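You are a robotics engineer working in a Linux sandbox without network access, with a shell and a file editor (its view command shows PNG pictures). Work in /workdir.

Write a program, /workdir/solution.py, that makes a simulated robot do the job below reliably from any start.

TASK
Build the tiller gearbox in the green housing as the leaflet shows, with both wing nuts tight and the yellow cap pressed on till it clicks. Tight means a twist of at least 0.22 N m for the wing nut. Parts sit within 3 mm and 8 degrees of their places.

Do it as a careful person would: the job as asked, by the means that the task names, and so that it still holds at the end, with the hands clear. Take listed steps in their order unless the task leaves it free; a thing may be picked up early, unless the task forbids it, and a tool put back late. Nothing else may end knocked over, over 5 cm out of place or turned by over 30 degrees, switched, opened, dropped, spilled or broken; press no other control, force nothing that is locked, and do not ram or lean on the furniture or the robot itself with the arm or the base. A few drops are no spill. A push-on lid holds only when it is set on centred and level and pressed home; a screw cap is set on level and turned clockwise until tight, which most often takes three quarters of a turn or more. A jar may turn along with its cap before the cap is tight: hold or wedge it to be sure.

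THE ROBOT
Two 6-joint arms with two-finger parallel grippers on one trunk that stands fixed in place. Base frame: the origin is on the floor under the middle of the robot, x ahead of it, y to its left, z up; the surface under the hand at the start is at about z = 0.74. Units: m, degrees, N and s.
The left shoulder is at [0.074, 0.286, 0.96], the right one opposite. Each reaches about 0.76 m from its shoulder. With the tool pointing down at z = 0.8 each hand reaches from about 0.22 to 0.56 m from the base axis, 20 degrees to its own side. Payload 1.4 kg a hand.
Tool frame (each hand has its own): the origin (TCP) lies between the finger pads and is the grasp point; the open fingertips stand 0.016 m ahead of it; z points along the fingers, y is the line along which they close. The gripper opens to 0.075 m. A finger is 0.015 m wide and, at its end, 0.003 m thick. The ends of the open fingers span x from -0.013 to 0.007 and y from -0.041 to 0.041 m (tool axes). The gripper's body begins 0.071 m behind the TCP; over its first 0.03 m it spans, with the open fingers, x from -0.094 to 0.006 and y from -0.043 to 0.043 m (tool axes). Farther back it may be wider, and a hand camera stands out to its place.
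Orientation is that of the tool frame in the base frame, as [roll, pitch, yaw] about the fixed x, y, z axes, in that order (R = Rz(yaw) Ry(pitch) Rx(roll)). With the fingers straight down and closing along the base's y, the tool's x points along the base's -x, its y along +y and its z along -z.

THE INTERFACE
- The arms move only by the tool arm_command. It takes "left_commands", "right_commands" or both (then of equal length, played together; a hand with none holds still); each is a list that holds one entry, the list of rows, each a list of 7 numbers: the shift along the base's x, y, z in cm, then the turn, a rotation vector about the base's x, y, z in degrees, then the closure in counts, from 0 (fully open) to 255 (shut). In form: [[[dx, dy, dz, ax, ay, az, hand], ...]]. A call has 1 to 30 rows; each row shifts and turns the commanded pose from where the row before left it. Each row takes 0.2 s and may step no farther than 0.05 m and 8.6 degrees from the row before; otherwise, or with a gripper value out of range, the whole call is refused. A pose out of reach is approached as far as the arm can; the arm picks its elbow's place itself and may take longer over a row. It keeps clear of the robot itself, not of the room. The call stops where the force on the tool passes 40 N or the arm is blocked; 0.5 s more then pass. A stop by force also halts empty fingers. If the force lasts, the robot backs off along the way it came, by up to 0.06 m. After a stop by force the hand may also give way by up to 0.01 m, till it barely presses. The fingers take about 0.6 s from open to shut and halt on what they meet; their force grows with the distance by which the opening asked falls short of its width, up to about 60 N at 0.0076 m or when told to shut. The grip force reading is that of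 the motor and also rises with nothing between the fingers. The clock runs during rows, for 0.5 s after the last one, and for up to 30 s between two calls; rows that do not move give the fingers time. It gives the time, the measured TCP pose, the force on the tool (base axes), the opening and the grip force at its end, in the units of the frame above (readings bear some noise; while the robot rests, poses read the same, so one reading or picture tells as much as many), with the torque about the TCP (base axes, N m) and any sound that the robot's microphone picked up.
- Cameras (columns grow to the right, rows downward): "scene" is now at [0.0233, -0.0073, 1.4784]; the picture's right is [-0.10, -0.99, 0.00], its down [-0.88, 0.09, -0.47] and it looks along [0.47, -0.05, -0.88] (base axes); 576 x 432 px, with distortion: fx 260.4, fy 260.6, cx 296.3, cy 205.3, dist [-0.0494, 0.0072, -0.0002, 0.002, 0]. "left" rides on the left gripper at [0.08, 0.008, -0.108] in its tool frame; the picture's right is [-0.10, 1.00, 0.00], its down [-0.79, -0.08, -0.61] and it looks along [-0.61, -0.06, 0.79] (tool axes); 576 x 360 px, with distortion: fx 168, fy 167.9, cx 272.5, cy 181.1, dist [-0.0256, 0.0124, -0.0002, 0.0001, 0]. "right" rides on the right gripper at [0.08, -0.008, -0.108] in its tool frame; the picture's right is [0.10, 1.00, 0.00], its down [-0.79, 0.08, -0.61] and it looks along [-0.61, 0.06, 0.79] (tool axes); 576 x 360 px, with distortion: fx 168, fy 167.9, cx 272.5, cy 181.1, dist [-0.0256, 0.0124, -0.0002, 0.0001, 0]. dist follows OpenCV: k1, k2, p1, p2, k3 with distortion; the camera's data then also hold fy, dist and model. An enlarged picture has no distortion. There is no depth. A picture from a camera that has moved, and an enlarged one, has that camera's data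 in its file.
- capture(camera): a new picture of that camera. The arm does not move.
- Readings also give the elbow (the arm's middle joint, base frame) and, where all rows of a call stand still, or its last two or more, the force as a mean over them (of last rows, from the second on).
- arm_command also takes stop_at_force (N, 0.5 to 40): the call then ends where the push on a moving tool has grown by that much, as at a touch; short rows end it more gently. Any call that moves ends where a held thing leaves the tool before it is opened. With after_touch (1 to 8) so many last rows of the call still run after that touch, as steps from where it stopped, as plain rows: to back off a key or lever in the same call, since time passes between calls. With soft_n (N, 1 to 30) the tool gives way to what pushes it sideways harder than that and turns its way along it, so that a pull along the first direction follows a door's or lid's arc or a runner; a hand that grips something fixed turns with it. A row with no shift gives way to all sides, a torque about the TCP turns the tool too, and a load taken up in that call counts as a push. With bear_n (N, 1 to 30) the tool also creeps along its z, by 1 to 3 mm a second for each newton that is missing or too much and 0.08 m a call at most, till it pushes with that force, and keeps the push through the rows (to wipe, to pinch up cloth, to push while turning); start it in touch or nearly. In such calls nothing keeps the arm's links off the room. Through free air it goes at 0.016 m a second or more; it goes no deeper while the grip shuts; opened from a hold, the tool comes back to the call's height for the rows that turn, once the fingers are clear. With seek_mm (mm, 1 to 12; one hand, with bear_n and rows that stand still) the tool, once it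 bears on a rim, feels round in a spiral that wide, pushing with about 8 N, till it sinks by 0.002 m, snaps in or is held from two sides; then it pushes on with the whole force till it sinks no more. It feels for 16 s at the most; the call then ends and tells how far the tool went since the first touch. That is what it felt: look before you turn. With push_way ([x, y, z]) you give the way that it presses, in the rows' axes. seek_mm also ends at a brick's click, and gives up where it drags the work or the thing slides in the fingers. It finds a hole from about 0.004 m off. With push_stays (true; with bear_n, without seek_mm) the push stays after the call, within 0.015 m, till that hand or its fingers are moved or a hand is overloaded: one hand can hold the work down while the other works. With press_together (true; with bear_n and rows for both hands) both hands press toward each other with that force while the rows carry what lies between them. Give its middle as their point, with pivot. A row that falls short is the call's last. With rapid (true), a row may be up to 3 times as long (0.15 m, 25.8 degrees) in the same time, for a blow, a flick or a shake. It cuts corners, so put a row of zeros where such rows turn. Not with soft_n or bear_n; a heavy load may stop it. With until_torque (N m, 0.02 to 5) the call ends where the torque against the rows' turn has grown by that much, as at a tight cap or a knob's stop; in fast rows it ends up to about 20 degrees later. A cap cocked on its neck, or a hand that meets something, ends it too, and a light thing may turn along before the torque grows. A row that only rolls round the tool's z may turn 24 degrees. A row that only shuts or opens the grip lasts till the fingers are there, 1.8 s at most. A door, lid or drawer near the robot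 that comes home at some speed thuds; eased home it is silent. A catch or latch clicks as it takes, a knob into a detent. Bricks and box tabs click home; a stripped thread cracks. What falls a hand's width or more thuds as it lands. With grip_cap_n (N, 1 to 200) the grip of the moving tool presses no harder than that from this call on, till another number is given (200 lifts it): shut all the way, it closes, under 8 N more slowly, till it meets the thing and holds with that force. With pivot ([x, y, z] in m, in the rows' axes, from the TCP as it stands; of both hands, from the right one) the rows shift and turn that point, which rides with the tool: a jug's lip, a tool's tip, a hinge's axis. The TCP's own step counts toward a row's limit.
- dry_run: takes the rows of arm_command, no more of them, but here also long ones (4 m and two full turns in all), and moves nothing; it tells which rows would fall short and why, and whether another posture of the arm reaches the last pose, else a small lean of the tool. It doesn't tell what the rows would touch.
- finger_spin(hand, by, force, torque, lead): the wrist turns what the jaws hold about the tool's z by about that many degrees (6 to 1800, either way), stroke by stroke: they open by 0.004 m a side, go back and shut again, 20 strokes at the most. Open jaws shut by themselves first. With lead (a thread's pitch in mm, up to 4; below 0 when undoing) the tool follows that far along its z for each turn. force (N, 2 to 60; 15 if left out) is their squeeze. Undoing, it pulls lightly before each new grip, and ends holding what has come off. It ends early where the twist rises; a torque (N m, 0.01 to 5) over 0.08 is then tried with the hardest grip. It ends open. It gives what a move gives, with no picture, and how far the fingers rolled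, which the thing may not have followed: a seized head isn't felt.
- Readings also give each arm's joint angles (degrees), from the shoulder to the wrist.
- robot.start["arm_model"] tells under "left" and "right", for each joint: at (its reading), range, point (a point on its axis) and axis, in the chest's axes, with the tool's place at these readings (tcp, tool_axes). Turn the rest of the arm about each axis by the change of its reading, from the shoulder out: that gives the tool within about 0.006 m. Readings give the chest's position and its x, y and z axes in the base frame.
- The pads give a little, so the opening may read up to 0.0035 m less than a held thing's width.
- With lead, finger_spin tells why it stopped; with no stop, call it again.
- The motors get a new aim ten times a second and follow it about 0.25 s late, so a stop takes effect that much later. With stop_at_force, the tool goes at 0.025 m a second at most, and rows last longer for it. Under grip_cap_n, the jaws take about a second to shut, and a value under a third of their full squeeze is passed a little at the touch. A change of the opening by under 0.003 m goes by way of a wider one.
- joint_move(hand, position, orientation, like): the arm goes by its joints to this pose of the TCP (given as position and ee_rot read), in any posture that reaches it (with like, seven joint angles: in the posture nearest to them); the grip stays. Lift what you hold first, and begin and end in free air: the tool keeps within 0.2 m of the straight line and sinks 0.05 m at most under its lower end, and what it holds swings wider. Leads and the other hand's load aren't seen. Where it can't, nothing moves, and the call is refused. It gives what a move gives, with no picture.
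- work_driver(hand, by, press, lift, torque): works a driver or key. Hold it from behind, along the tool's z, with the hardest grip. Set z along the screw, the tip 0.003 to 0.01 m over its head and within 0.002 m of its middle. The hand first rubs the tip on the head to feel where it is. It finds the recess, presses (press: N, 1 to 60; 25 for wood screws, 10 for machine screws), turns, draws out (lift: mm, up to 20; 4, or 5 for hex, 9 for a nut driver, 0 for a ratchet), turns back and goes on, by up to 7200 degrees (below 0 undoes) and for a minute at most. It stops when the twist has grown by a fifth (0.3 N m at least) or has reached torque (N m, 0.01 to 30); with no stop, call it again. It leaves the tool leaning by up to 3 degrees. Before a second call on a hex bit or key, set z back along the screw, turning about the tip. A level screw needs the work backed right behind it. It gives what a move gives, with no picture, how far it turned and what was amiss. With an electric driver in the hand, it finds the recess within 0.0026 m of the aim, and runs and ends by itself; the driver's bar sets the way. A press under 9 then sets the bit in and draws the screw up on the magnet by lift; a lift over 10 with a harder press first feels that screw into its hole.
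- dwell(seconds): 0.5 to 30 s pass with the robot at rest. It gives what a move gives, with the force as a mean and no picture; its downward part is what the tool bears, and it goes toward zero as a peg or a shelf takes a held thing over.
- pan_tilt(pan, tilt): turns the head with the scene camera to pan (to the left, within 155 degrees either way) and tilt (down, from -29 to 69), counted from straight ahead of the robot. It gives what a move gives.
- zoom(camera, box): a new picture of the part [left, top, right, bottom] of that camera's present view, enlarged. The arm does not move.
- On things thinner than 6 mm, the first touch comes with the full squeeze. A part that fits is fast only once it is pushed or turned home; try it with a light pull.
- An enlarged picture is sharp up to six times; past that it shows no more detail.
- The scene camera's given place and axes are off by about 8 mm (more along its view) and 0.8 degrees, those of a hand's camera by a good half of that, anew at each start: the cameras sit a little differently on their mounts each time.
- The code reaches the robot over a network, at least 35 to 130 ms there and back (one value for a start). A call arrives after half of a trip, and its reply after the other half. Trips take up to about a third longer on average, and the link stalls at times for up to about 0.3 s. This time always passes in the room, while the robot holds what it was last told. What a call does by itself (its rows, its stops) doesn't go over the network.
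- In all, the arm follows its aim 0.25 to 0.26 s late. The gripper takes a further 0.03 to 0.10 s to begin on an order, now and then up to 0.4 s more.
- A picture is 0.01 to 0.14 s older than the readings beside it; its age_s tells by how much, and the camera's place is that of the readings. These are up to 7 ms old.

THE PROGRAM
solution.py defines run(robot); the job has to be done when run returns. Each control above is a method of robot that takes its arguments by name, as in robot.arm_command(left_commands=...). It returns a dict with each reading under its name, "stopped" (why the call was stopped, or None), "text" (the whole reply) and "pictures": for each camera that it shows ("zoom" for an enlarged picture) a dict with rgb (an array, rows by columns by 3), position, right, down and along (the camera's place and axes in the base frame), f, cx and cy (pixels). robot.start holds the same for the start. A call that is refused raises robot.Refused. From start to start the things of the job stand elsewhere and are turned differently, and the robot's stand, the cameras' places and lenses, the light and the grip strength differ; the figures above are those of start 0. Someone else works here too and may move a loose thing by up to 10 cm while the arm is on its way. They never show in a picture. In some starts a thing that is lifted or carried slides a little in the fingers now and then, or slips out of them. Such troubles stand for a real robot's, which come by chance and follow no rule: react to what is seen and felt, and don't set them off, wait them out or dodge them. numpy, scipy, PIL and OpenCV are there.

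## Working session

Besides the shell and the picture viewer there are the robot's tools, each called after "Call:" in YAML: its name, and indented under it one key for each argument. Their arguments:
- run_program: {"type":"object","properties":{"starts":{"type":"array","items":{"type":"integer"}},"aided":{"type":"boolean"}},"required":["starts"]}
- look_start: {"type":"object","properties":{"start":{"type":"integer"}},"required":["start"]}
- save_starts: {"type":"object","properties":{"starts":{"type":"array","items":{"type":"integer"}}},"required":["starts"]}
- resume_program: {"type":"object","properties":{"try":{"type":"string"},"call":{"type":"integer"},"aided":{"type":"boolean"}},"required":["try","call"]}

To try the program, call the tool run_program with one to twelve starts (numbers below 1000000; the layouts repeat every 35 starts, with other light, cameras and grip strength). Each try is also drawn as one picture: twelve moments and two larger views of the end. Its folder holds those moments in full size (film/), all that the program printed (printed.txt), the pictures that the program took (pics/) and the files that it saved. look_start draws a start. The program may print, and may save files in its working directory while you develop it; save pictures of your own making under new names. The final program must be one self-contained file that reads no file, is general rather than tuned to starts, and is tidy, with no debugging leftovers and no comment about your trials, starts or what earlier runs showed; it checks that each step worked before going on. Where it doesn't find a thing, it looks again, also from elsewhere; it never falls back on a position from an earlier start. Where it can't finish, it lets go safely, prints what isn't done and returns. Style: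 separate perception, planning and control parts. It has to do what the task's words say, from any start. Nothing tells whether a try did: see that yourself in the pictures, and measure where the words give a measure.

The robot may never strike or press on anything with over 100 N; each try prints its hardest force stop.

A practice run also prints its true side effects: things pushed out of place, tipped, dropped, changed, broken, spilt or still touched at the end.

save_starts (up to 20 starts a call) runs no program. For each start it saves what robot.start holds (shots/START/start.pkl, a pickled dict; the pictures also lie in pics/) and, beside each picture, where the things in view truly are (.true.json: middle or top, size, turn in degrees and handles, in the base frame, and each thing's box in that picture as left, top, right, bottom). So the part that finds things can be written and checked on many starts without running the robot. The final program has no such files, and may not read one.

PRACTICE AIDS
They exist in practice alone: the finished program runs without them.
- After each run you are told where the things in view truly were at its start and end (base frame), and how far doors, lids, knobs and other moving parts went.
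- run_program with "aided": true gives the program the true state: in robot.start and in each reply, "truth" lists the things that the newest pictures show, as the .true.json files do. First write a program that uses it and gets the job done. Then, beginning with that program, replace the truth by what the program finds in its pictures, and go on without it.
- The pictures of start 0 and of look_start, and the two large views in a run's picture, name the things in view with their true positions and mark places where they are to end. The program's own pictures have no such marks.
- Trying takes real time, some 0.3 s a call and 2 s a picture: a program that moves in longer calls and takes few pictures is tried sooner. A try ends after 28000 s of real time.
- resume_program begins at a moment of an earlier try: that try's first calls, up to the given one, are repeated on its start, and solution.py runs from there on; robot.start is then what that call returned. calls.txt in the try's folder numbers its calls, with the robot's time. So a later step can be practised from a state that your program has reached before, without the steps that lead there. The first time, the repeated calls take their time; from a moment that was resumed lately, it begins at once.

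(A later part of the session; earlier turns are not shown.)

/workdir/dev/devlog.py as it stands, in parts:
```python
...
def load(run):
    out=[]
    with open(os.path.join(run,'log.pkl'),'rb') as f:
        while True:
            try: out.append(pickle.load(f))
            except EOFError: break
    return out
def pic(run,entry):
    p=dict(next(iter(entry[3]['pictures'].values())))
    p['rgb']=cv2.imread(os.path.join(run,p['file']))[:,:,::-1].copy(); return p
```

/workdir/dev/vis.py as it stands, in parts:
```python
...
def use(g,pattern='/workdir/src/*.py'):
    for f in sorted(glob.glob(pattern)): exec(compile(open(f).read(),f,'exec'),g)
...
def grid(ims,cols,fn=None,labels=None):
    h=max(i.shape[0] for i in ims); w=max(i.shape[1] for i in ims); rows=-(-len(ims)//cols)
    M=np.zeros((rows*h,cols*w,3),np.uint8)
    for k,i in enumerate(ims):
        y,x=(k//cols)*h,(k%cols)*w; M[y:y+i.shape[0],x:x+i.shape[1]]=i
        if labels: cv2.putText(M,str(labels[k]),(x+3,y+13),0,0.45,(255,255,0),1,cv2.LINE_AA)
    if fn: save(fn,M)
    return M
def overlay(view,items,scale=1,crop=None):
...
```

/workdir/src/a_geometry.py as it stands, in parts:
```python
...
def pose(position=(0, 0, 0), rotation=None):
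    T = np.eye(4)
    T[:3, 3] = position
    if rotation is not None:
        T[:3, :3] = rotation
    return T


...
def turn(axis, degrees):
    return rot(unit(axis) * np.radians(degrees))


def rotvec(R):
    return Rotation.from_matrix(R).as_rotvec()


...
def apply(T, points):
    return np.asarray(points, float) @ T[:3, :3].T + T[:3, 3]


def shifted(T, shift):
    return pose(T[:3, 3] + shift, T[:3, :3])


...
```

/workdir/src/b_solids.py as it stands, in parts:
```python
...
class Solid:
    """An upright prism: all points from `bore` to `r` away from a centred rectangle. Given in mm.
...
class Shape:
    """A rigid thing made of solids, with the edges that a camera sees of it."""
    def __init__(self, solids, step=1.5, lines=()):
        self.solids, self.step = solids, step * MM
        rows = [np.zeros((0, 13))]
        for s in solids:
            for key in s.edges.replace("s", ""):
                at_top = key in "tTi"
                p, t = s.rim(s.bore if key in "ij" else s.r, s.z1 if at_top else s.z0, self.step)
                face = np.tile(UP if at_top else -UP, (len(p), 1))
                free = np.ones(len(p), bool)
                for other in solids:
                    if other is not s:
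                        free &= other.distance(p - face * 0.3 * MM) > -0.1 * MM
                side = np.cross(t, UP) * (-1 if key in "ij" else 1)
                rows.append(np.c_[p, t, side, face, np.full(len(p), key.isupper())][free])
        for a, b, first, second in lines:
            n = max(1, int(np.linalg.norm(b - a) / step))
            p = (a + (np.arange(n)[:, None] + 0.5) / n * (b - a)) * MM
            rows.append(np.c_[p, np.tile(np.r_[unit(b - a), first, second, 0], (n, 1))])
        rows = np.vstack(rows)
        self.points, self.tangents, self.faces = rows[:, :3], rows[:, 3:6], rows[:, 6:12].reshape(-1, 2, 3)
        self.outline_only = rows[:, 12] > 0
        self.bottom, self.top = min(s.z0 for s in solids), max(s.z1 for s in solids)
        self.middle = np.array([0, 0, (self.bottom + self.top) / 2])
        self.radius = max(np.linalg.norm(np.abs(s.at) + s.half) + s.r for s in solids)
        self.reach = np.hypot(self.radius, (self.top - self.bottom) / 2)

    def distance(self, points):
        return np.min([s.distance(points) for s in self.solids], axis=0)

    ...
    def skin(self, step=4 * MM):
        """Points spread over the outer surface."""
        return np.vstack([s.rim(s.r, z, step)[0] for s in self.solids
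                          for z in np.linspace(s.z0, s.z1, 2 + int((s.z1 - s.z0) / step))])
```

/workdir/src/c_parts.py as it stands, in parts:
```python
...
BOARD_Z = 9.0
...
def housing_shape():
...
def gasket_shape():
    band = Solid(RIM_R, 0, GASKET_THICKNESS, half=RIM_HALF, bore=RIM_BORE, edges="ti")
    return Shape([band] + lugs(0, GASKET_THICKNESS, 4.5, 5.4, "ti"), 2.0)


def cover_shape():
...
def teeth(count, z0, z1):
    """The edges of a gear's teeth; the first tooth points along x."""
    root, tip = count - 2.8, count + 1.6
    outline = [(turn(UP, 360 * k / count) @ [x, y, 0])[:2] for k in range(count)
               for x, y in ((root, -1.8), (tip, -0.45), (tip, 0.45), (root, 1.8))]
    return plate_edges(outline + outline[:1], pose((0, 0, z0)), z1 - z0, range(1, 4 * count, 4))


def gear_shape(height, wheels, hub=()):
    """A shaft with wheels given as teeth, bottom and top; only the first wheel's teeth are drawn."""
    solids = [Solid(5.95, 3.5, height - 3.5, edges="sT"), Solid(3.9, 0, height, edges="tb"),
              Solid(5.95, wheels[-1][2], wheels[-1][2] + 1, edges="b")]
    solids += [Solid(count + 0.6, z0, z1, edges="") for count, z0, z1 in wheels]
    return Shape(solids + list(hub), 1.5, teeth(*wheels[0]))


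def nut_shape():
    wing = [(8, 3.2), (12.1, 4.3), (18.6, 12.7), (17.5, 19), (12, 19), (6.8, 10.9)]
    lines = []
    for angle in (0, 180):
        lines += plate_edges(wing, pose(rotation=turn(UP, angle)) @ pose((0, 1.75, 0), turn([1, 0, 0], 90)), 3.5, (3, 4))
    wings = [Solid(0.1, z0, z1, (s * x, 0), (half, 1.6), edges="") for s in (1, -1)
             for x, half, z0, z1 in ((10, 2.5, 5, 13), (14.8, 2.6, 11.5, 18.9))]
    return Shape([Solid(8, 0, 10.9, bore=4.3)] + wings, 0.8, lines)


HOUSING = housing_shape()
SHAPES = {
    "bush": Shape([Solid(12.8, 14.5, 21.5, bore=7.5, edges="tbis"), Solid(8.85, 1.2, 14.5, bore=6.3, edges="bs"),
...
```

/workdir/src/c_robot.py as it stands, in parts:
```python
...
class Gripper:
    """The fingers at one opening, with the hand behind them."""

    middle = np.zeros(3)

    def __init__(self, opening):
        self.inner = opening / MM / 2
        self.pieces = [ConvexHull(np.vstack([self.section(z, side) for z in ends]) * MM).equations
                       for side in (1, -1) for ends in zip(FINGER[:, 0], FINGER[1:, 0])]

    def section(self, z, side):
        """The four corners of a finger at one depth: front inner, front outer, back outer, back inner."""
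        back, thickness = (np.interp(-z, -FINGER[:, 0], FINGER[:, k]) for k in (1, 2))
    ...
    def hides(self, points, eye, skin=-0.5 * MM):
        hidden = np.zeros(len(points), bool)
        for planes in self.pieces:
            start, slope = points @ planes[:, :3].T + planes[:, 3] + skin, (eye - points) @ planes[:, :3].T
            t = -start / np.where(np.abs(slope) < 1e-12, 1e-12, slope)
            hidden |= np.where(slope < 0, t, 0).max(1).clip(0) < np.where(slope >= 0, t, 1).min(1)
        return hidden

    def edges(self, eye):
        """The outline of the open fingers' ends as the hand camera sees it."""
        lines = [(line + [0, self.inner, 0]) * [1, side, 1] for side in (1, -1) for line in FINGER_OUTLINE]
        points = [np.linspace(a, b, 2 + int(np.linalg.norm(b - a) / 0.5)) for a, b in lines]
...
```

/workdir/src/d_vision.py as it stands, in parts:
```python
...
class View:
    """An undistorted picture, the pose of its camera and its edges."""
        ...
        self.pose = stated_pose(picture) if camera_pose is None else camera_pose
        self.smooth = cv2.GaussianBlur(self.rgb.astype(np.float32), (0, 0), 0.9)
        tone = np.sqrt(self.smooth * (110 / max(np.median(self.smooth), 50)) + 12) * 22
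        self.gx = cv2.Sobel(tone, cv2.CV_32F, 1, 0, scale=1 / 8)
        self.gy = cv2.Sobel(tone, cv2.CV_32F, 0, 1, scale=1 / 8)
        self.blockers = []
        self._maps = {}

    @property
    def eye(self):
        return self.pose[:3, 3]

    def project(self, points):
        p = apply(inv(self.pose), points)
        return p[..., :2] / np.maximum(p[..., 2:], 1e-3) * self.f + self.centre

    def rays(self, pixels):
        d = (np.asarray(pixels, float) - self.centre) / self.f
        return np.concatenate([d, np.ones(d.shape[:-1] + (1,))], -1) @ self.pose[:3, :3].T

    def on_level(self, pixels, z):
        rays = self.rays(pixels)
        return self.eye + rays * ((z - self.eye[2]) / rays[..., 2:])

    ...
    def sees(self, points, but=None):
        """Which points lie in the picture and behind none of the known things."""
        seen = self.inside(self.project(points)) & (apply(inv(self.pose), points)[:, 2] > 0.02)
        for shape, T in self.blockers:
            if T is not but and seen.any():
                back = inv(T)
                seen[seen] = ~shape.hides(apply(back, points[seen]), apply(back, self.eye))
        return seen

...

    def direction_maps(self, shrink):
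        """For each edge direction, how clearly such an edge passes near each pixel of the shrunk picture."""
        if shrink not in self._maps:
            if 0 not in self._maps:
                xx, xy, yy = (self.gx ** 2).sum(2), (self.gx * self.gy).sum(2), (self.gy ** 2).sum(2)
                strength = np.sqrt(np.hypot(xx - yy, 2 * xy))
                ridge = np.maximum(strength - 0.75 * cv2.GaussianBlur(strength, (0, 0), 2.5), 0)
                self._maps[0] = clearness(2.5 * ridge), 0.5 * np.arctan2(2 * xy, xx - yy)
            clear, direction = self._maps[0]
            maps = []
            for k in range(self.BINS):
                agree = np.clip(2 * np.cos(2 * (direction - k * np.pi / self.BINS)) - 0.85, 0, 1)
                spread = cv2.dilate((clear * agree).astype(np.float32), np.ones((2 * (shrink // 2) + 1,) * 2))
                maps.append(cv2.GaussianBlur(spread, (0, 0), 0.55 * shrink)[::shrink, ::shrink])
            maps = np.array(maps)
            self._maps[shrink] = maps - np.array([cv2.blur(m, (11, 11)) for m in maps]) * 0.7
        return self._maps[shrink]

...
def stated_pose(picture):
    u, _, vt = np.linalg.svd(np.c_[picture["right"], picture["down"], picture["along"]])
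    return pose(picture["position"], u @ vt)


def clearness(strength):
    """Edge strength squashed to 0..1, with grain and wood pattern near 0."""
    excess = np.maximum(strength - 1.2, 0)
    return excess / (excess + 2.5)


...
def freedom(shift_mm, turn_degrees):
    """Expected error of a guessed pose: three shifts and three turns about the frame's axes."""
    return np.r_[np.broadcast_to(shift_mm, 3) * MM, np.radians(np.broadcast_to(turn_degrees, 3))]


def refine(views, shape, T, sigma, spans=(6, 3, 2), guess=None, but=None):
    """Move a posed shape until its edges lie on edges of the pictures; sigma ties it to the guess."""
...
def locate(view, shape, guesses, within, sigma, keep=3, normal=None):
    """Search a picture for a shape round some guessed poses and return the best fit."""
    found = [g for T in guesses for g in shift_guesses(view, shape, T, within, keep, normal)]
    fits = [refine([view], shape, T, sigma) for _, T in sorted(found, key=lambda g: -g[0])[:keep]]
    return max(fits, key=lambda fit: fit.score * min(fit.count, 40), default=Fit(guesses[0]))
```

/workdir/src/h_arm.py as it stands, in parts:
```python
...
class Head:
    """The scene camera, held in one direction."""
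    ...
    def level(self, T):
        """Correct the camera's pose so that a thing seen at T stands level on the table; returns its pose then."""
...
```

View /workdir/view/f.png

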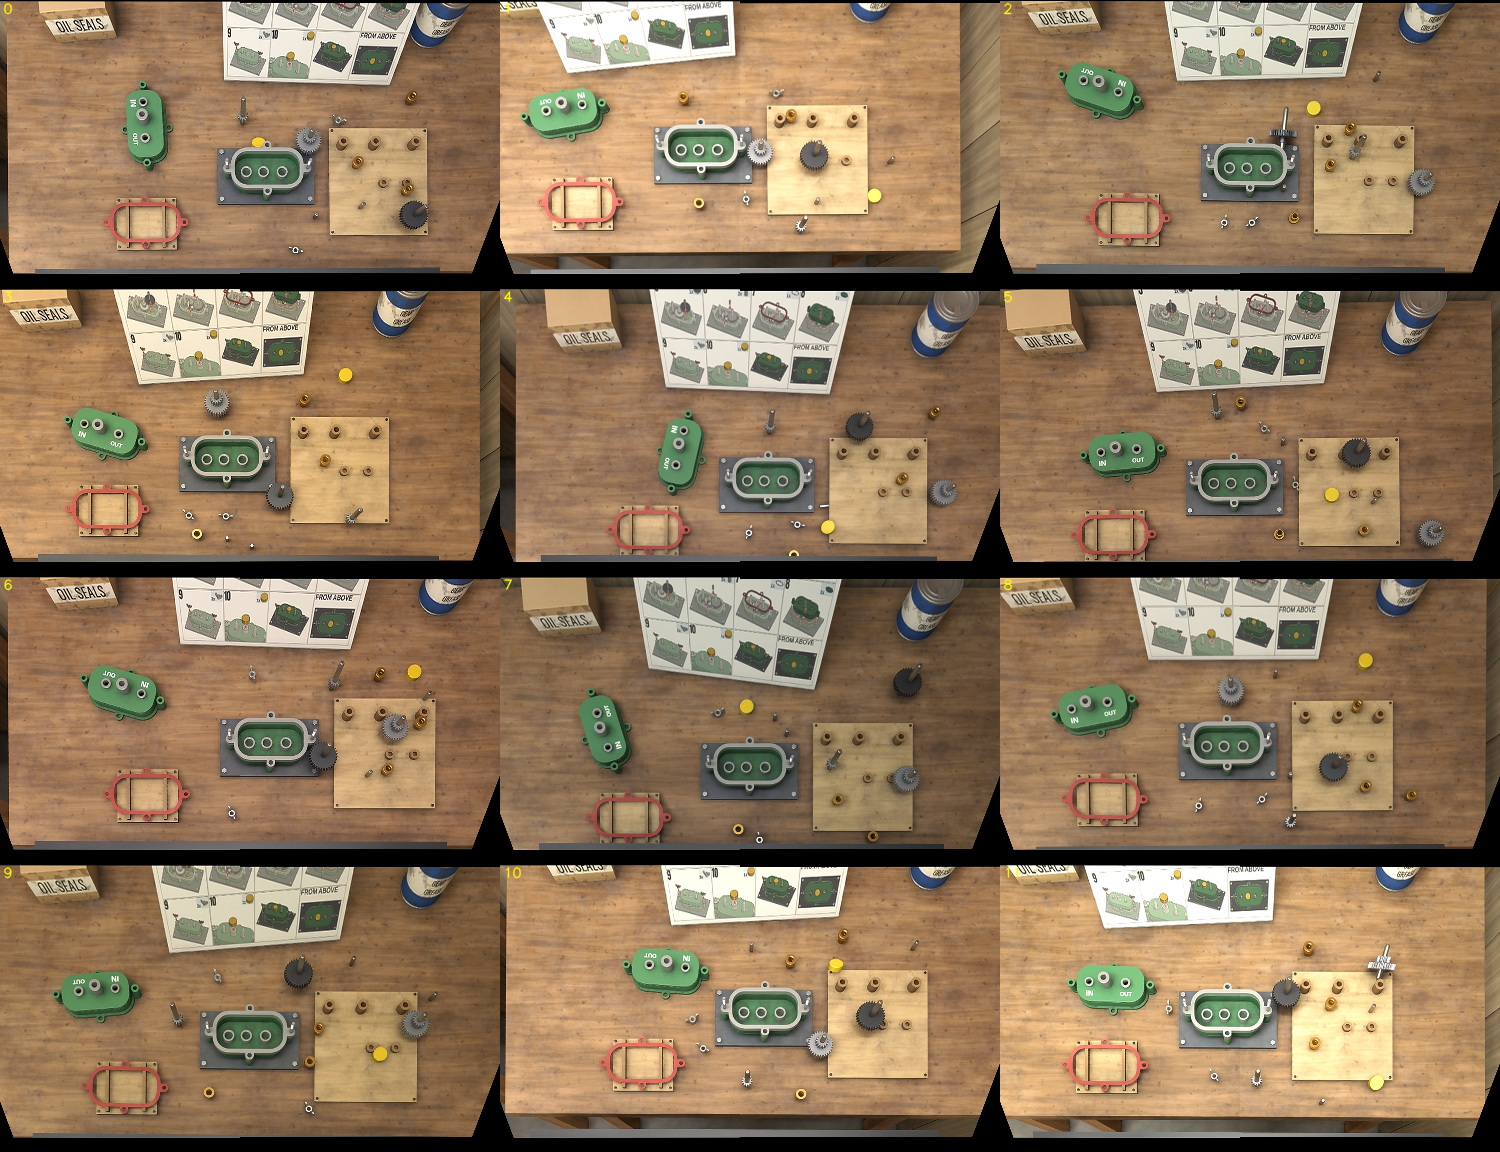

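```bash
cd /workdir; rm -f view/*; cat > dev/t1.py <<'E'
from vis import *
use(globals())
def tool_pose(r,h): return pose(r[h+'_position'],Rotation.from_euler('xyz',r[h+'_ee_rot'],degrees=True).as_matrix())
ims=[]
for s,h in ((4,'right'),(8,'left'),(5,'right')):
    run=f'runs/007_start{s}'; L=load(run); st=L[0][3]
    k,e=[(k,e) for k,e in enumerate(L) if e[1]=='zoom' and e[2]['camera']==h][0]
    M=inv(tool_pose(st,h))@stated_pose(st['pictures'][h]); v=View(pic(run,e),M); g=Gripper(L[k-1][3][h+'_gripper_width'])
    f=locate(v,g,[shifted(np.eye(4),M[:3,2]*d*MM) for d in (-6,0,6)],0.012,freedom(5,0.4),keep=4); print(f.score,f.T[:3,3]/MM,np.degrees(rotvec(f.T[:3,:3])))
    ims.append(overlay(v,[(g,f.T)])[100:])
top=np.hstack(ims)
run='runs/007_start8'; L=load(run); Z=[e for e in L if e[1]=='zoom'][-16:]
for t in [t for e in L for t in e[3].get('truth',[])]:
    if t['name'] not in globals().setdefault('seen',set()): seen.add(t['name']); print(t['name'],t['centre'],t['size'],t['yaw'],t.get('tilt'),t.get('foot_top_z'))
print([t for t in load('runs/007_start3')[0][3]['truth'] if 'leaf' in t['name']])
grid([top,np.hstack([pic(run,Z[k])['rgb'] for k in (4,10,11)])],1,'view/f.png')
E
python3 dev/t1.py
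```

```text
0.8607845320173684 [ 11.726  -4.597 -10.25 ] [ 0.057 -0.348  0.372]
0.9390290322623067 [-11.057  -2.022   1.207] [-0.245 -0.425  0.169]
0.8897418794911998 [-0.076 -1.033 -8.786] [-0.327 -0.478 -0.091]
flanged bush [0.304, -0.421, 0.751] [0.026, 0.025, 0.022] 158.0 0 [0.74, 0.761]
input pinion [0.237, -0.121, 0.78] [0.027, 0.027, 0.081] -66.0 0 [0.74, 0.821]
double gear [0.553, 0.02, 0.772] [0.063, 0.063, 0.065] 176.0 0 [0.74, 0.805]
output gear [0.359, -0.22, 0.793] [0.067, 0.067, 0.089] 23.0 0 [0.749, 0.838]
dowel pin [0.356, -0.124, 0.752] [0.01, 0.01, 0.024] -130.0 0 [0.74, 0.764]
red housing gasket [0.299, 0.333, 0.758] [0.209, 0.127, 0.001] -91.0 0 [0.757, 0.758]
gear cover [0.521, 0.355, 0.761] [0.211, 0.127, 0.043] -79.0 0 [0.74, 0.783]
wing nut [0.283, 0.103, 0.749] [0.038, 0.016, 0.019] 160.0 0 [0.74, 0.759]
yellow blanking cap [0.637, -0.312, 0.745] [0.034, 0.034, 0.011] 151.0 0 [0.74, 0.751]
[{'name': 'gearbox leaflet', 'centre': [0.733, 0.053, 0.873], 'size': [0.42, 0.193, 0.265], 'yaw': -86.0, 'tilt': 0, 'foot_top_z': [0.74, 1.005]}]
```

View /workdir/view/f.png

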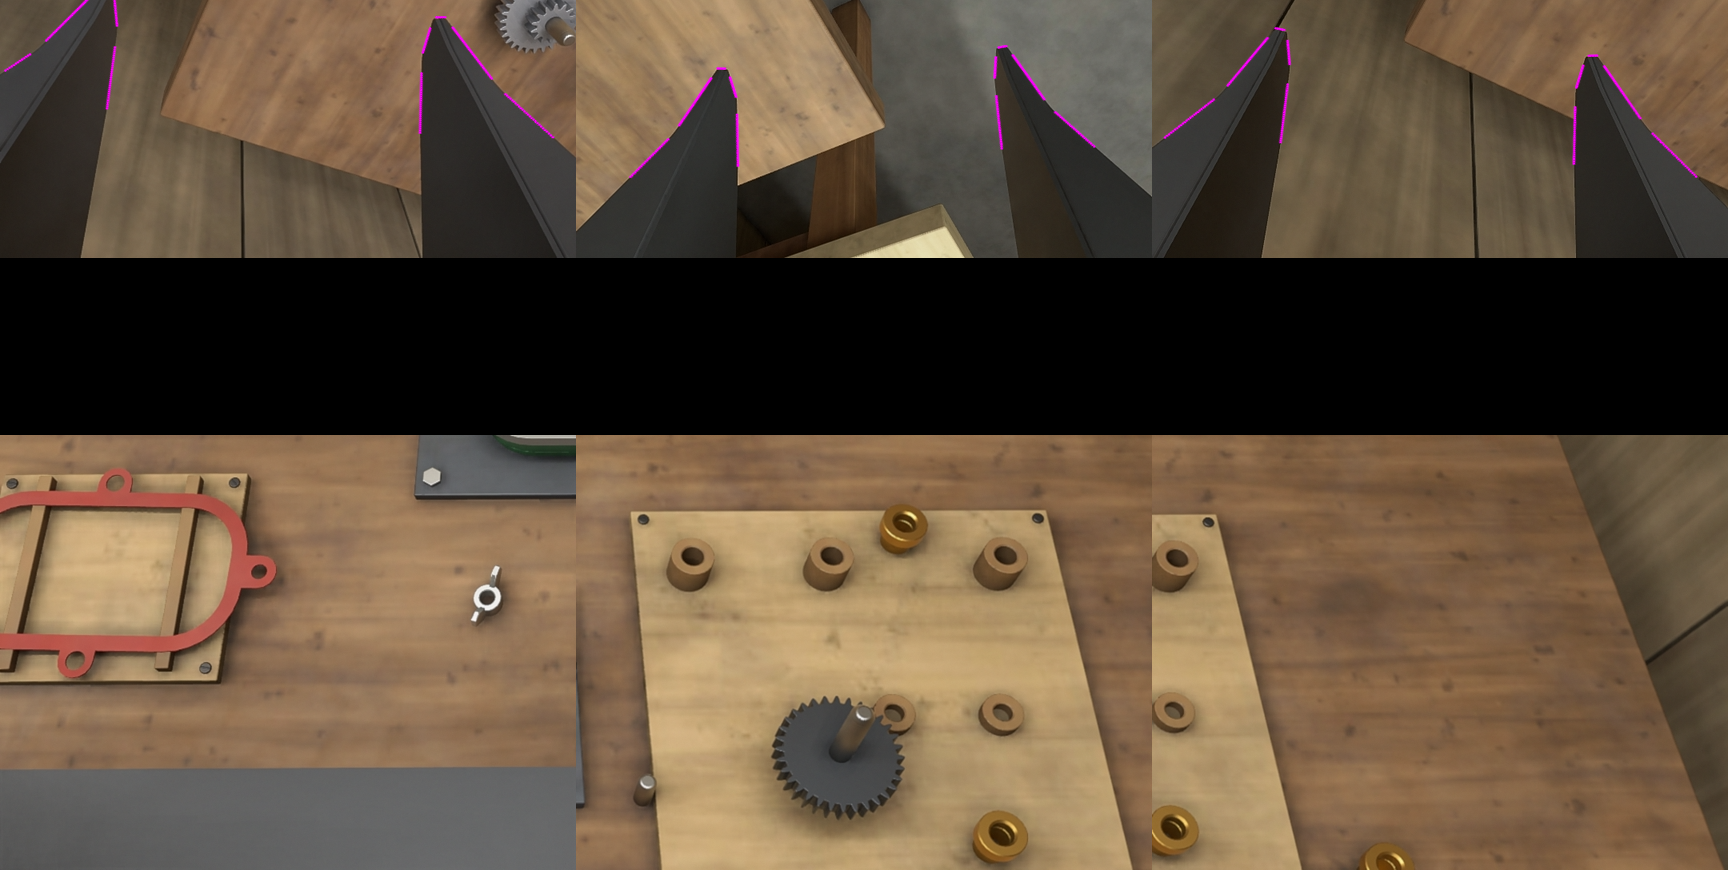

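```bash
cd /workdir; rm -f view/*; cat > dev/t1.py <<'E'
from vis import *
use(globals())
run='runs/007_start8'; L=load(run); Z=[e for e in L if e[1]=='zoom'][-16:]
V=[View(pic(run,e)) for e in Z]
H=locate(V[0],HOUSING,[pose((0.43,-0.03,0.74),turn(UP,-90))],0.15,freedom(10,2),normal=UP); H=refine([V[1]],HOUSING,H.T,freedom(10,2)).T
print(H)
def at(k,px,z):
    v=V[k]; P=inv(H)@v.pose; r=P[:3,:3]@np.r_[(np.array(px)-v.centre)/v.f,1]; return ((P[:3,3]+r*(z*MM-P[2,3])/r[2])/MM).round(1)
for px in ((56,77),(469,76)): print('board',at(10,px,9))
for px,z in (((116,120),30),((255,120),30),((428,120),30),((319,277),17),((426,277),17)): print('sleeve',at(10,px,z))
for px in ((114,133),(250,133),(420,133)): print('foot',at(10,px,9))
for px in ((249,39),(219,245)): print('rack',at(4,px,9))
for px in ((40,41),(56,41),(188,41),(203,41),(156,232),(171,232)): print('rail',at(4,px,17))
print('gasket hole',at(4,(259,136),18),at(4,(115,47),18),at(4,(75,226),18))
a=cv2.imread('shots/0/pics/000_right.png')[:,:,::-1]; b=cv2.imread('shots/0/pics/000_left.png')[:,:,::-1]; c=cv2.imread('shots/7/pics/000_right.png')[:,:,::-1]
grid([a,b,c,V[3].rgb,V[2].rgb,V[0].rgb],3,'view/f.png')
E
python3 dev/t1.py
```

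```text
[[ 0.009  1.    -0.016  0.422]
 [-1.     0.009 -0.008  0.032]
 [-0.007  0.016  1.     0.742]
 [ 0.     0.     0.     1.   ]]
board [161.7 119.4   9. ]
board [410.8 119.5   9. ]
sleeve [190.   75.1  30. ]
sleeve [270.   74.8  30. ]
sleeve [369.8  74.6  30. ]
sleeve [296.  -19.8  17. ]
sleeve [355.5 -20.1  17. ]
foot [192.9  79.6   9. ]
foot [273.1  79.4   9. ]
foot [373.6  79.1   9. ]
rack [-223.9  -55.8    9. ]
rack [-223.4 -184.7    9. ]
rail [-347.8  -60.2   17. ]
rail [-338.1  -60.3   17. ]
rail [-258.   -60.6   17. ]
rail [-248.9  -60.6   17. ]
rail [-257.5 -179.2   17. ]
rail [-249.  -179.3   17. ]
gasket hole [-206.5 -122.3   18. ] [-301.2  -64.8   18. ] [-303.5 -175.8   18. ]
```

View /workdir/view/f.png

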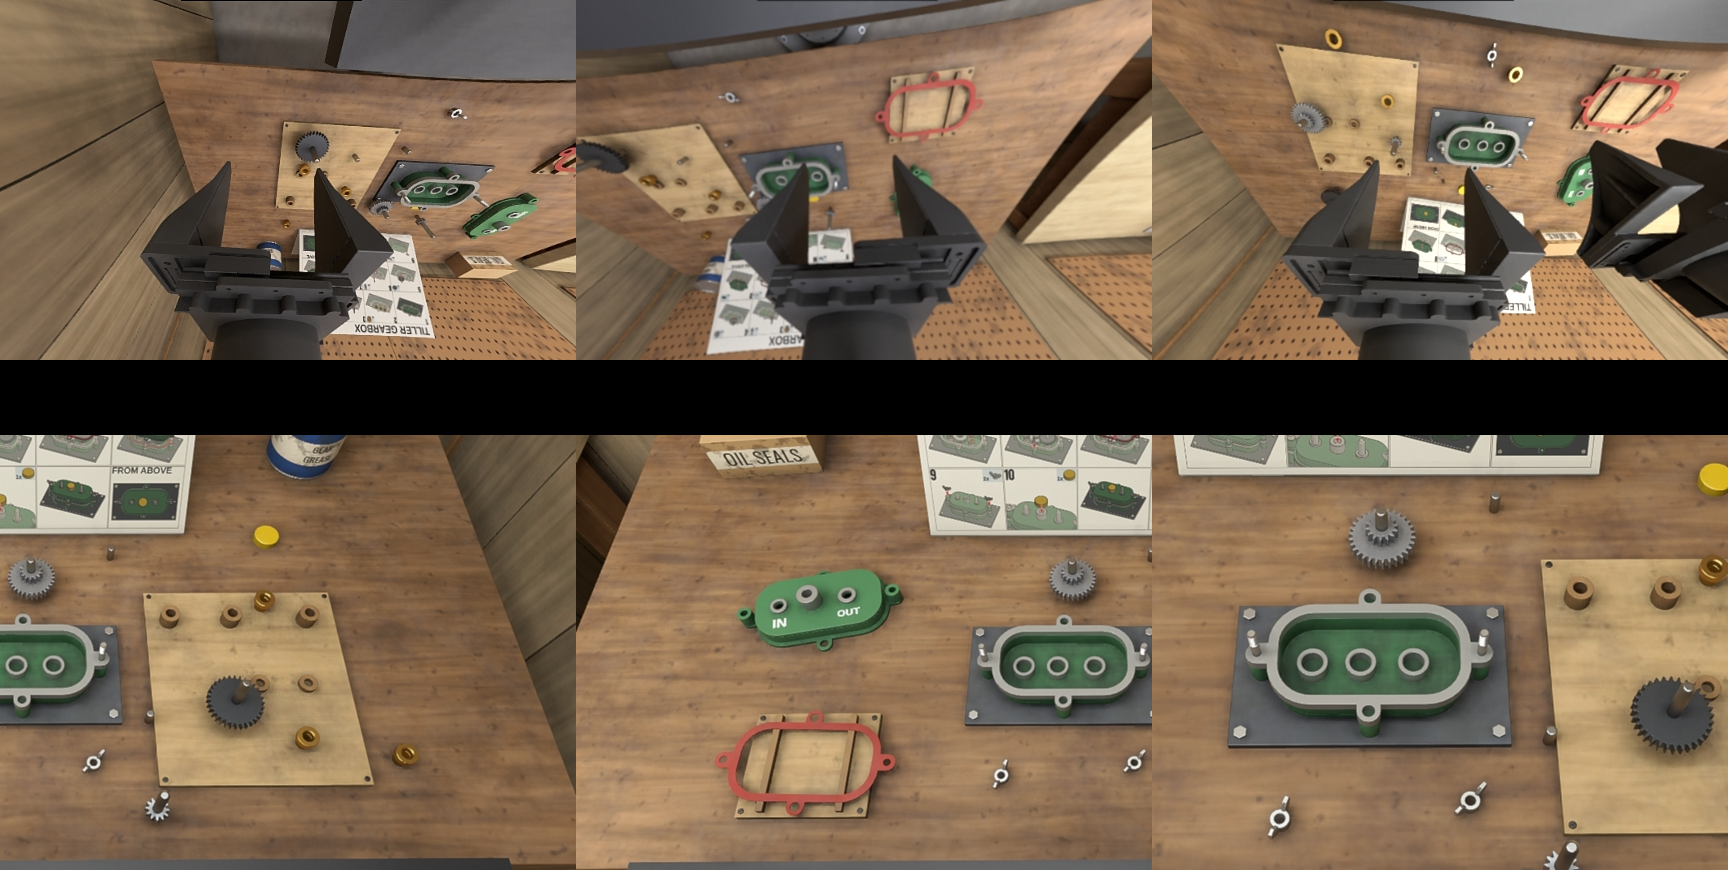

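```bash
cd /workdir; rm -f view/*; python3 - <<'E'
s=open('src/c_parts.py').read()
s=s.replace('''HOUSING = housing_shape()
''','''def board_shape():
    sleeves = [Solid(13, BOARD_Z, 24, (x, 95), bore=6.7) for x in (-93.3, -13.3, 86.7)]
    sleeves += [Solid(12.5, BOARD_Z, 15, (x, -3.5), bore=5.7, edges="ti") for x in (11.5, 71.5)]
    return Shape([Solid(0.5, 0, BOARD_Z, half=(124.2, 134.3), edges="t")] + sleeves, 2.5)


def rack_shape():
    rails = [Solid(0.2, BOARD_Z, 17, (x, 0), (4.3, 59.5), edges="t") for x in (-45, 45)]
    return Shape([Solid(0.5, 0, BOARD_Z, half=(79.5, 64.3), edges="t")] + rails, 2.5)


HOUSING, BOARD, RACK = housing_shape(), board_shape(), rack_shape()
LEAFLET = Shape([Solid(0.5, -4, 0, half=(209.5, 148), edges="t")], 5)
''')
open('src/c_parts.py','w').write(s)
E
cat > dev/t1.py <<'E'
from vis import *
import pickle
use(globals())
ims=[]
for s in (8,3,7):
    run=f'runs/007_start{s}'; L=load(run); Z=[e for e in L if e[1]=='zoom'][-16:]
    V=[View(pic(run,e)) for e in Z]
    H=locate(V[0],HOUSING,[pose((0.43,-0.03,0.74),turn(UP,-90))],0.15,freedom(10,2),normal=UP); H=refine([V[1]],HOUSING,H.T,freedom(10,2)).T
    class h: pose=V[0].pose
    H=Head.level(h,H)
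    for v in V: v.pose=h.pose
    B=locate(V[3],BOARD,[H@pose((0.286,-0.015,0))],0.1,freedom((10,10,0.1),(.1,.1,2)),normal=UP); B=refine(V[4:],BOARD,B.T,freedom((10,10,0.1),(.1,.1,2)))
    R=locate(V[2],RACK,[H@pose((-0.3,-0.12,0))],0.1,freedom((10,10,0.1),(.1,.1,2)),normal=UP)
    print(s,B.score,(inv(H)@B.T)[:3,3]/MM,R.score,(inv(H)@R.T)[:3,3]/MM)
    k=2 if s==3 else 3
    for px in ([(361,99),],[(184,97)])[k-2]: pass
    ims+=[overlay(V[10],[(BOARD,B.T)]),overlay(V[2],[(RACK,R.T)])]
    if s==8:
        a=V[2].on_level((355,99),0.742); b=V[3].on_level((184,97),0.742); print('leaflet foot',a,b,np.linalg.norm(a-b))
        for lean in (20,25,30,35):
            n=np.array([-np.cos(np.radians(lean)),0,np.sin(np.radians(lean))]); o=[]
            for v,px in ((V[2],(342,0)),(V[3],(197,0))):
                r=v.rays(px); o.append(v.eye+r*((a-v.eye)@n)/(r@n))
            print(lean,np.linalg.norm(o[0]-o[1]))
        r1=(V[3].eye,V[3].rays((510,424)))
p=pickle.load(open('shots/0/start.pkl','rb'))['pictures']['right']
for px in ((326,63),(338,67)):
    u=cv2.undistortPoints(np.array([[px]],float),np.array([[p['f'],0,p['cx']],[0,p['f'],p['cy']],[0,0,1]]),np.array(p['dist']))[0,0]
    d=stated_pose(p)[:3,:3]@np.r_[u,1]; t=np.linalg.lstsq(np.c_[r1[1],-d],p['position']-r1[0],rcond=None)[0]; print(r1[0]+t[0]*r1[1],p['position']+t[1]*d)
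grid(ims[:3],3,'view/f.png')
E
python3 dev/t1.py
```

```text
8 0.6252695532369268 [285.482 -15.159   0.281] 0.5118885053801119 [-300.481 -119.347   -0.009]
leaflet foot [0.635 0.222 0.742] [ 0.64  -0.201  0.742] 0.4228896810625483
20 0.41164974848737773
25 0.4176841701482848
30 0.4233977299359616
35 0.42889673519582067
3 0.6516675213776322 [285.46  -15.179   0.26 ] 0.5137332834682241 [-300.65  -119.147   -0.007]
7 0.5513647123370312 [285.499 -15.005   0.145] 0.3912269974454769 [-300.605 -116.714   -0.007]
[ 0.154 -0.445  0.853] [ 0.155 -0.445  0.853]
[ 0.151 -0.435  0.867] [ 0.157 -0.434  0.868]
```

View /workdir/view/f.png

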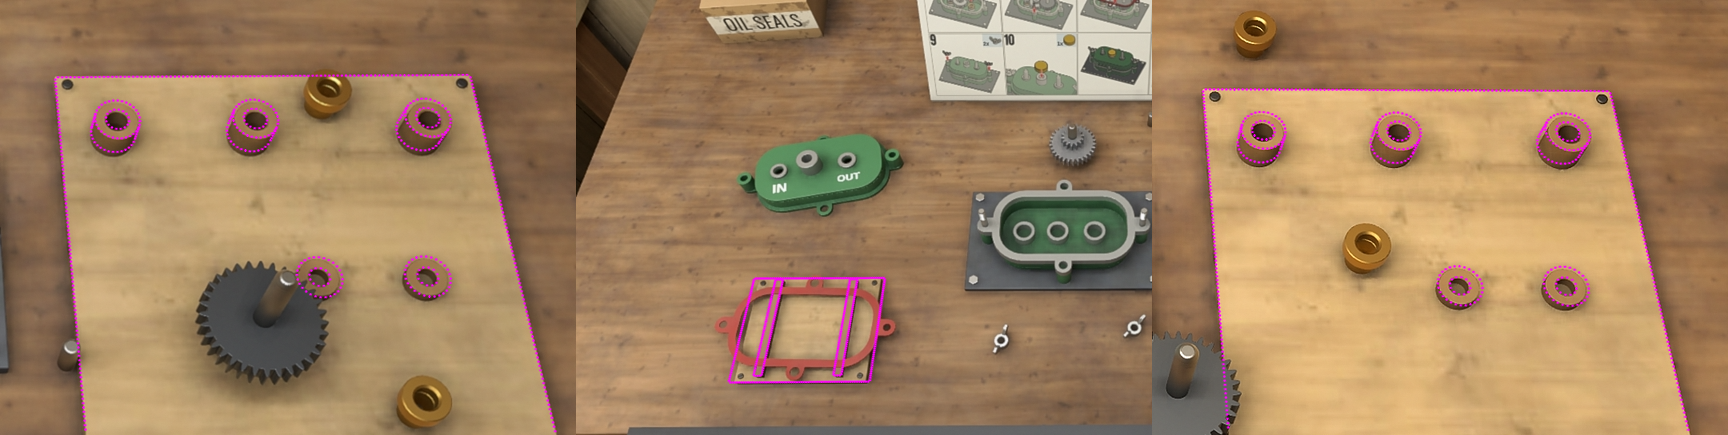

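```bash
cd /workdir; python3 - <<'E'
s=open('src/c_parts.py').read()
s=s.replace('''Solid(13, BOARD_Z, 24, (x, 95), bore=6.7) for x in (-93.3, -13.3, 86.7)]''','''Solid(13, BOARD_Z, 29, (x, 90.5), bore=6.7) for x in (-95, -15, 85)]''')
s=s.replace('''Solid(12.5, BOARD_Z, 15, (x, -3.5), bore=5.7, edges="ti") for x in (11.5, 71.5)]''','''Solid(12, BOARD_Z, 17, (x, -4.8), bore=5.7) for x in (10, 70)]''')
a=s.index('def gear_shape'); b=s.index('def nut_shape')
s=s[:a]+'''def gear_shape(height, wheels, hub=(), toothed=0):
    """A shaft with wheels given as teeth, bottom and top. The teeth of one wheel are drawn, or all wheels plain."""
    solids = [Solid(5.95, 3.5, height - 3.5, edges="sT"), Solid(3.9, 0, height, edges="tb"),
              Solid(5.95, wheels[-1][2], wheels[-1][2] + 1, edges="b")]
    solids += [Solid(count + 0.6, z0, z1, edges="tbs" if toothed is None else "") for count, z0, z1 in wheels]
    return Shape(solids + list(hub), 1.5, () if toothed is None else teeth(*wheels[toothed]))


'''+s[b:]
a=s.index('SHAPES = {')
s=s[:a]+'''ROBOT = Shape([Solid(1, 105, 130, half=(155, 445))] + [Solid(60, 130, 270, (60, y)) for y in (300, -300)], 50)


class Kind:
    """A kind of part. Its frame has z along its axis and its origin at the end that is down in the gearbox.

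    period: the turn about the axis after which it looks the same, 0 if it is round. tilts: how its axis
    can lean when it rests other than upright. plain: a shape without teeth, to search coarse pictures with.
    """

    def __init__(self, name, count, shape, colour, period=0, tilts=(), plain=None):
        self.name, self.count, self.shape, self.colour = name, count, shape, colour
        self.period, self.tilts, self.plain = period, tilts, plain or shape
        self.skin = shape.skin(3 * MM)


def gear_kind(name, tilts, *measures):
    return Kind(name, 1, gear_shape(*measures), "steel", 360 / measures[1][0][0], tilts, gear_shape(*measures, toothed=None))


DOUBLE_WHEELS = [(30, 20, 30), (14, 30, 44)]
BUSH = Kind("bush", 3, Shape([Solid(12.8, 14.5, 21.5, bore=7.5), Solid(8.85, 1.2, 14.5, bore=6.3, edges="bs"),
                              Solid(8.0, 0, 1.2, bore=6.3, edges="j")], 1.0), "brass", tilts=(180, 76, 25))
PINION = gear_kind("input pinion", (66, 99, 80), 81, [(12, 20, 30.2)])
DOUBLE = gear_kind("double gear", (53, 36, 127, 20, 70), 65, DOUBLE_WHEELS)
OUTPUT = gear_kind("output gear", (60, 45, 122, 25, 75), 89, [(32, 34, 44)], [Solid(10, 20, 34, edges="bs")])
DOWEL = Kind("dowel", 2, Shape([Solid(5, 2, 22, edges="sTB"), Solid(3.6, 0, 24, edges="tb")], 0.7), "steel", tilts=(90, 60))
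GASKET = Kind("gasket", 1, gasket_shape(), "red", 180)
COVER = Kind("cover", 1, cover_shape(), "green", 360)
NUT = Kind("wing nut", 2, nut_shape(), "steel", 180, tilts=(180, 110, 30))
CAP = Kind("cap", 1, Shape([Solid(17, 0, 11, edges="tbs")], 1.0), "yellow", tilts=(22,))
KINDS = (COVER, GASKET, OUTPUT, DOUBLE, PINION, CAP, BUSH, NUT, DOWEL)
'''
open('src/c_parts.py','w').write(s)
s=open('src/d_vision.py').read()
s=s.replace('''    @property
    def eye(self):''','''    def reduced(self, factor):
        """The same view with fewer pixels."""
        if factor < 1.3:
            return self
        if ("reduced", factor) not in self._maps:
            rgb = cv2.resize(self.rgb, None, fx=1 / factor, fy=1 / factor, interpolation=cv2.INTER_AREA)
            cx, cy = (self.centre + 0.5) / factor - 0.5
            self._maps["reduced", factor] = View(dict(rgb=rgb, f=self.f / factor, cx=cx, cy=cy), self.pose)
        small = self._maps["reduced", factor]
        small.pose, small.blockers = self.pose, self.blockers
        return small

    @property
    def eye(self):''')
s=s.replace('''        for shape, T in self.blockers:
            if T is not but and seen.any():
                back = inv(T)
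''','''        if not seen.any():
            return seen
        middle = points.mean(0)
        spread, sight = np.linalg.norm(points - middle, axis=1).max(), self.eye - middle
        for shape, T in self.blockers:
            offset = apply(T, shape.middle) - middle
            aside = np.linalg.norm(offset - sight * np.clip(offset @ sight / (sight @ sight), 0, 1))
            if T is not but and aside < spread + shape.reach and seen.any():
                back = inv(T)
''')
s=s.replace('''    def direction_maps(self, shrink):
        """For each edge direction, how clearly such an edge passes near each pixel of the shrunk picture."""
        if shrink not in self._maps:
            if 0 not in self._maps:
                xx, xy, yy = (self.gx ** 2).sum(2), (self.gx * self.gy).sum(2), (self.gy ** 2).sum(2)
                strength = np.sqrt(np.hypot(xx - yy, 2 * xy))
                ridge = np.maximum(strength - 0.75 * cv2.GaussianBlur(strength, (0, 0), 2.5), 0)
                self._maps[0] = clearness(2.5 * ridge), 0.5 * np.arctan2(2 * xy, xx - yy)
            clear, direction = self._maps[0]
''','''    def edge_map(self):
        """How clear an edge is at each pixel, and the direction across it."""
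        if "edges" not in self._maps:
            xx, xy, yy = (self.gx ** 2).sum(2), (self.gx * self.gy).sum(2), (self.gy ** 2).sum(2)
            strength = np.sqrt(np.hypot(xx - yy, 2 * xy))
            ridge = np.maximum(strength - 0.75 * cv2.GaussianBlur(strength, (0, 0), 2.5), 0)
            self._maps["edges"] = clearness(2.5 * ridge), 0.5 * np.arctan2(2 * xy, xx - yy)
        return self._maps["edges"]

    def direction_maps(self, shrink):
        """For each edge direction, how clearly such an edge passes near each pixel of the shrunk picture."""
        if shrink not in self._maps:
            clear, direction = self.edge_map()
''')
open('src/d_vision.py','w').write(s)
s=open('src/c_robot.py').read()
s=s.replace("    middle = np.zeros(3)\n","    middle, reach = np.zeros(3), 0.13\n")
open('src/c_robot.py','w').write(s)
s=open('src/b_solids.py').read()
s=s.replace('''        hidden = np.zeros(len(points), bool)
        for s in self.solids:
            hidden[~hidden] = s.hides(points[~hidden], eye, skin)
        return hidden
''','''        hidden = np.zeros(len(points), bool)
        if len(points):
            middle = points.mean(0)
            spread, sight = np.linalg.norm(points - middle, axis=1).max(), eye - middle
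            offsets = self.balls[:, :3] - middle
            aside = np.linalg.norm(offsets - np.clip(offsets @ sight / (sight @ sight), 0, 1)[:, None] * sight, axis=1)
            for k in np.flatnonzero(aside < spread + self.balls[:, 3]):
                hidden[~hidden] = self.solids[k].hides(points[~hidden], eye, skin)
        return hidden
''')
s=s.replace('''        self.reach = np.hypot(self.radius, (self.top - self.bottom) / 2)
''','''        self.reach = np.hypot(self.radius, (self.top - self.bottom) / 2)
        self.balls = np.array([(*s.at, (s.z0 + s.z1) / 2, np.hypot(np.linalg.norm(s.half) + s.r, (s.z1 - s.z0) / 2))
                               for s in solids])
''')
open('src/b_solids.py','w').write(s)
E
cat > dev/survey_data.py <<'E'
from vis import *
use(globals())
def survey_views(s):
    run=f'/workdir/runs/007_start{s}' if s<12 else f'/workdir/runs/008_start{s}'
    L=load(run); Z=[e for e in L if e[1]=='zoom'][-16:]
    V=[View(pic(run,e)) for e in Z]
    H=locate(V[0],HOUSING,[pose((0.43,-0.03,0.74),turn(UP,-90))],0.15,freedom(10,2),normal=UP); H=refine([V[1]],HOUSING,H.T,freedom(10,2)).T
    class h: pose=V[0].pose
    H=Head.level(h,H)
    for v in V: v.pose=h.pose
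    truth={}
    for e in L:
        for t in e[3].get('truth',[]): truth[t['name'],tuple(np.round(t['centre'],2))]=t
    return V,H,list(truth.values())
E
cat > dev/t1.py <<'E'
from survey_data import *
ims=[]
for s in (7,11,2):
    V,H,truth=survey_views(s)
    for k in (5,10):
        v=V[k+(s==2)*-1+(s==11 and k==10)*4]; c,_=v.edge_map()
        ims+=[v.rgb,np.dstack([np.clip(cv2.GaussianBlur(c,(0,0),4)*700,0,255),c*255,c*255]).astype('u1')]
grid([cv2.resize(i,None,fx=.8,fy=.8,interpolation=cv2.INTER_AREA) for i in ims],4,'view/f.png')
E
rm -f view/*; python3 dev/t1.py
```

```text
(no output)
```

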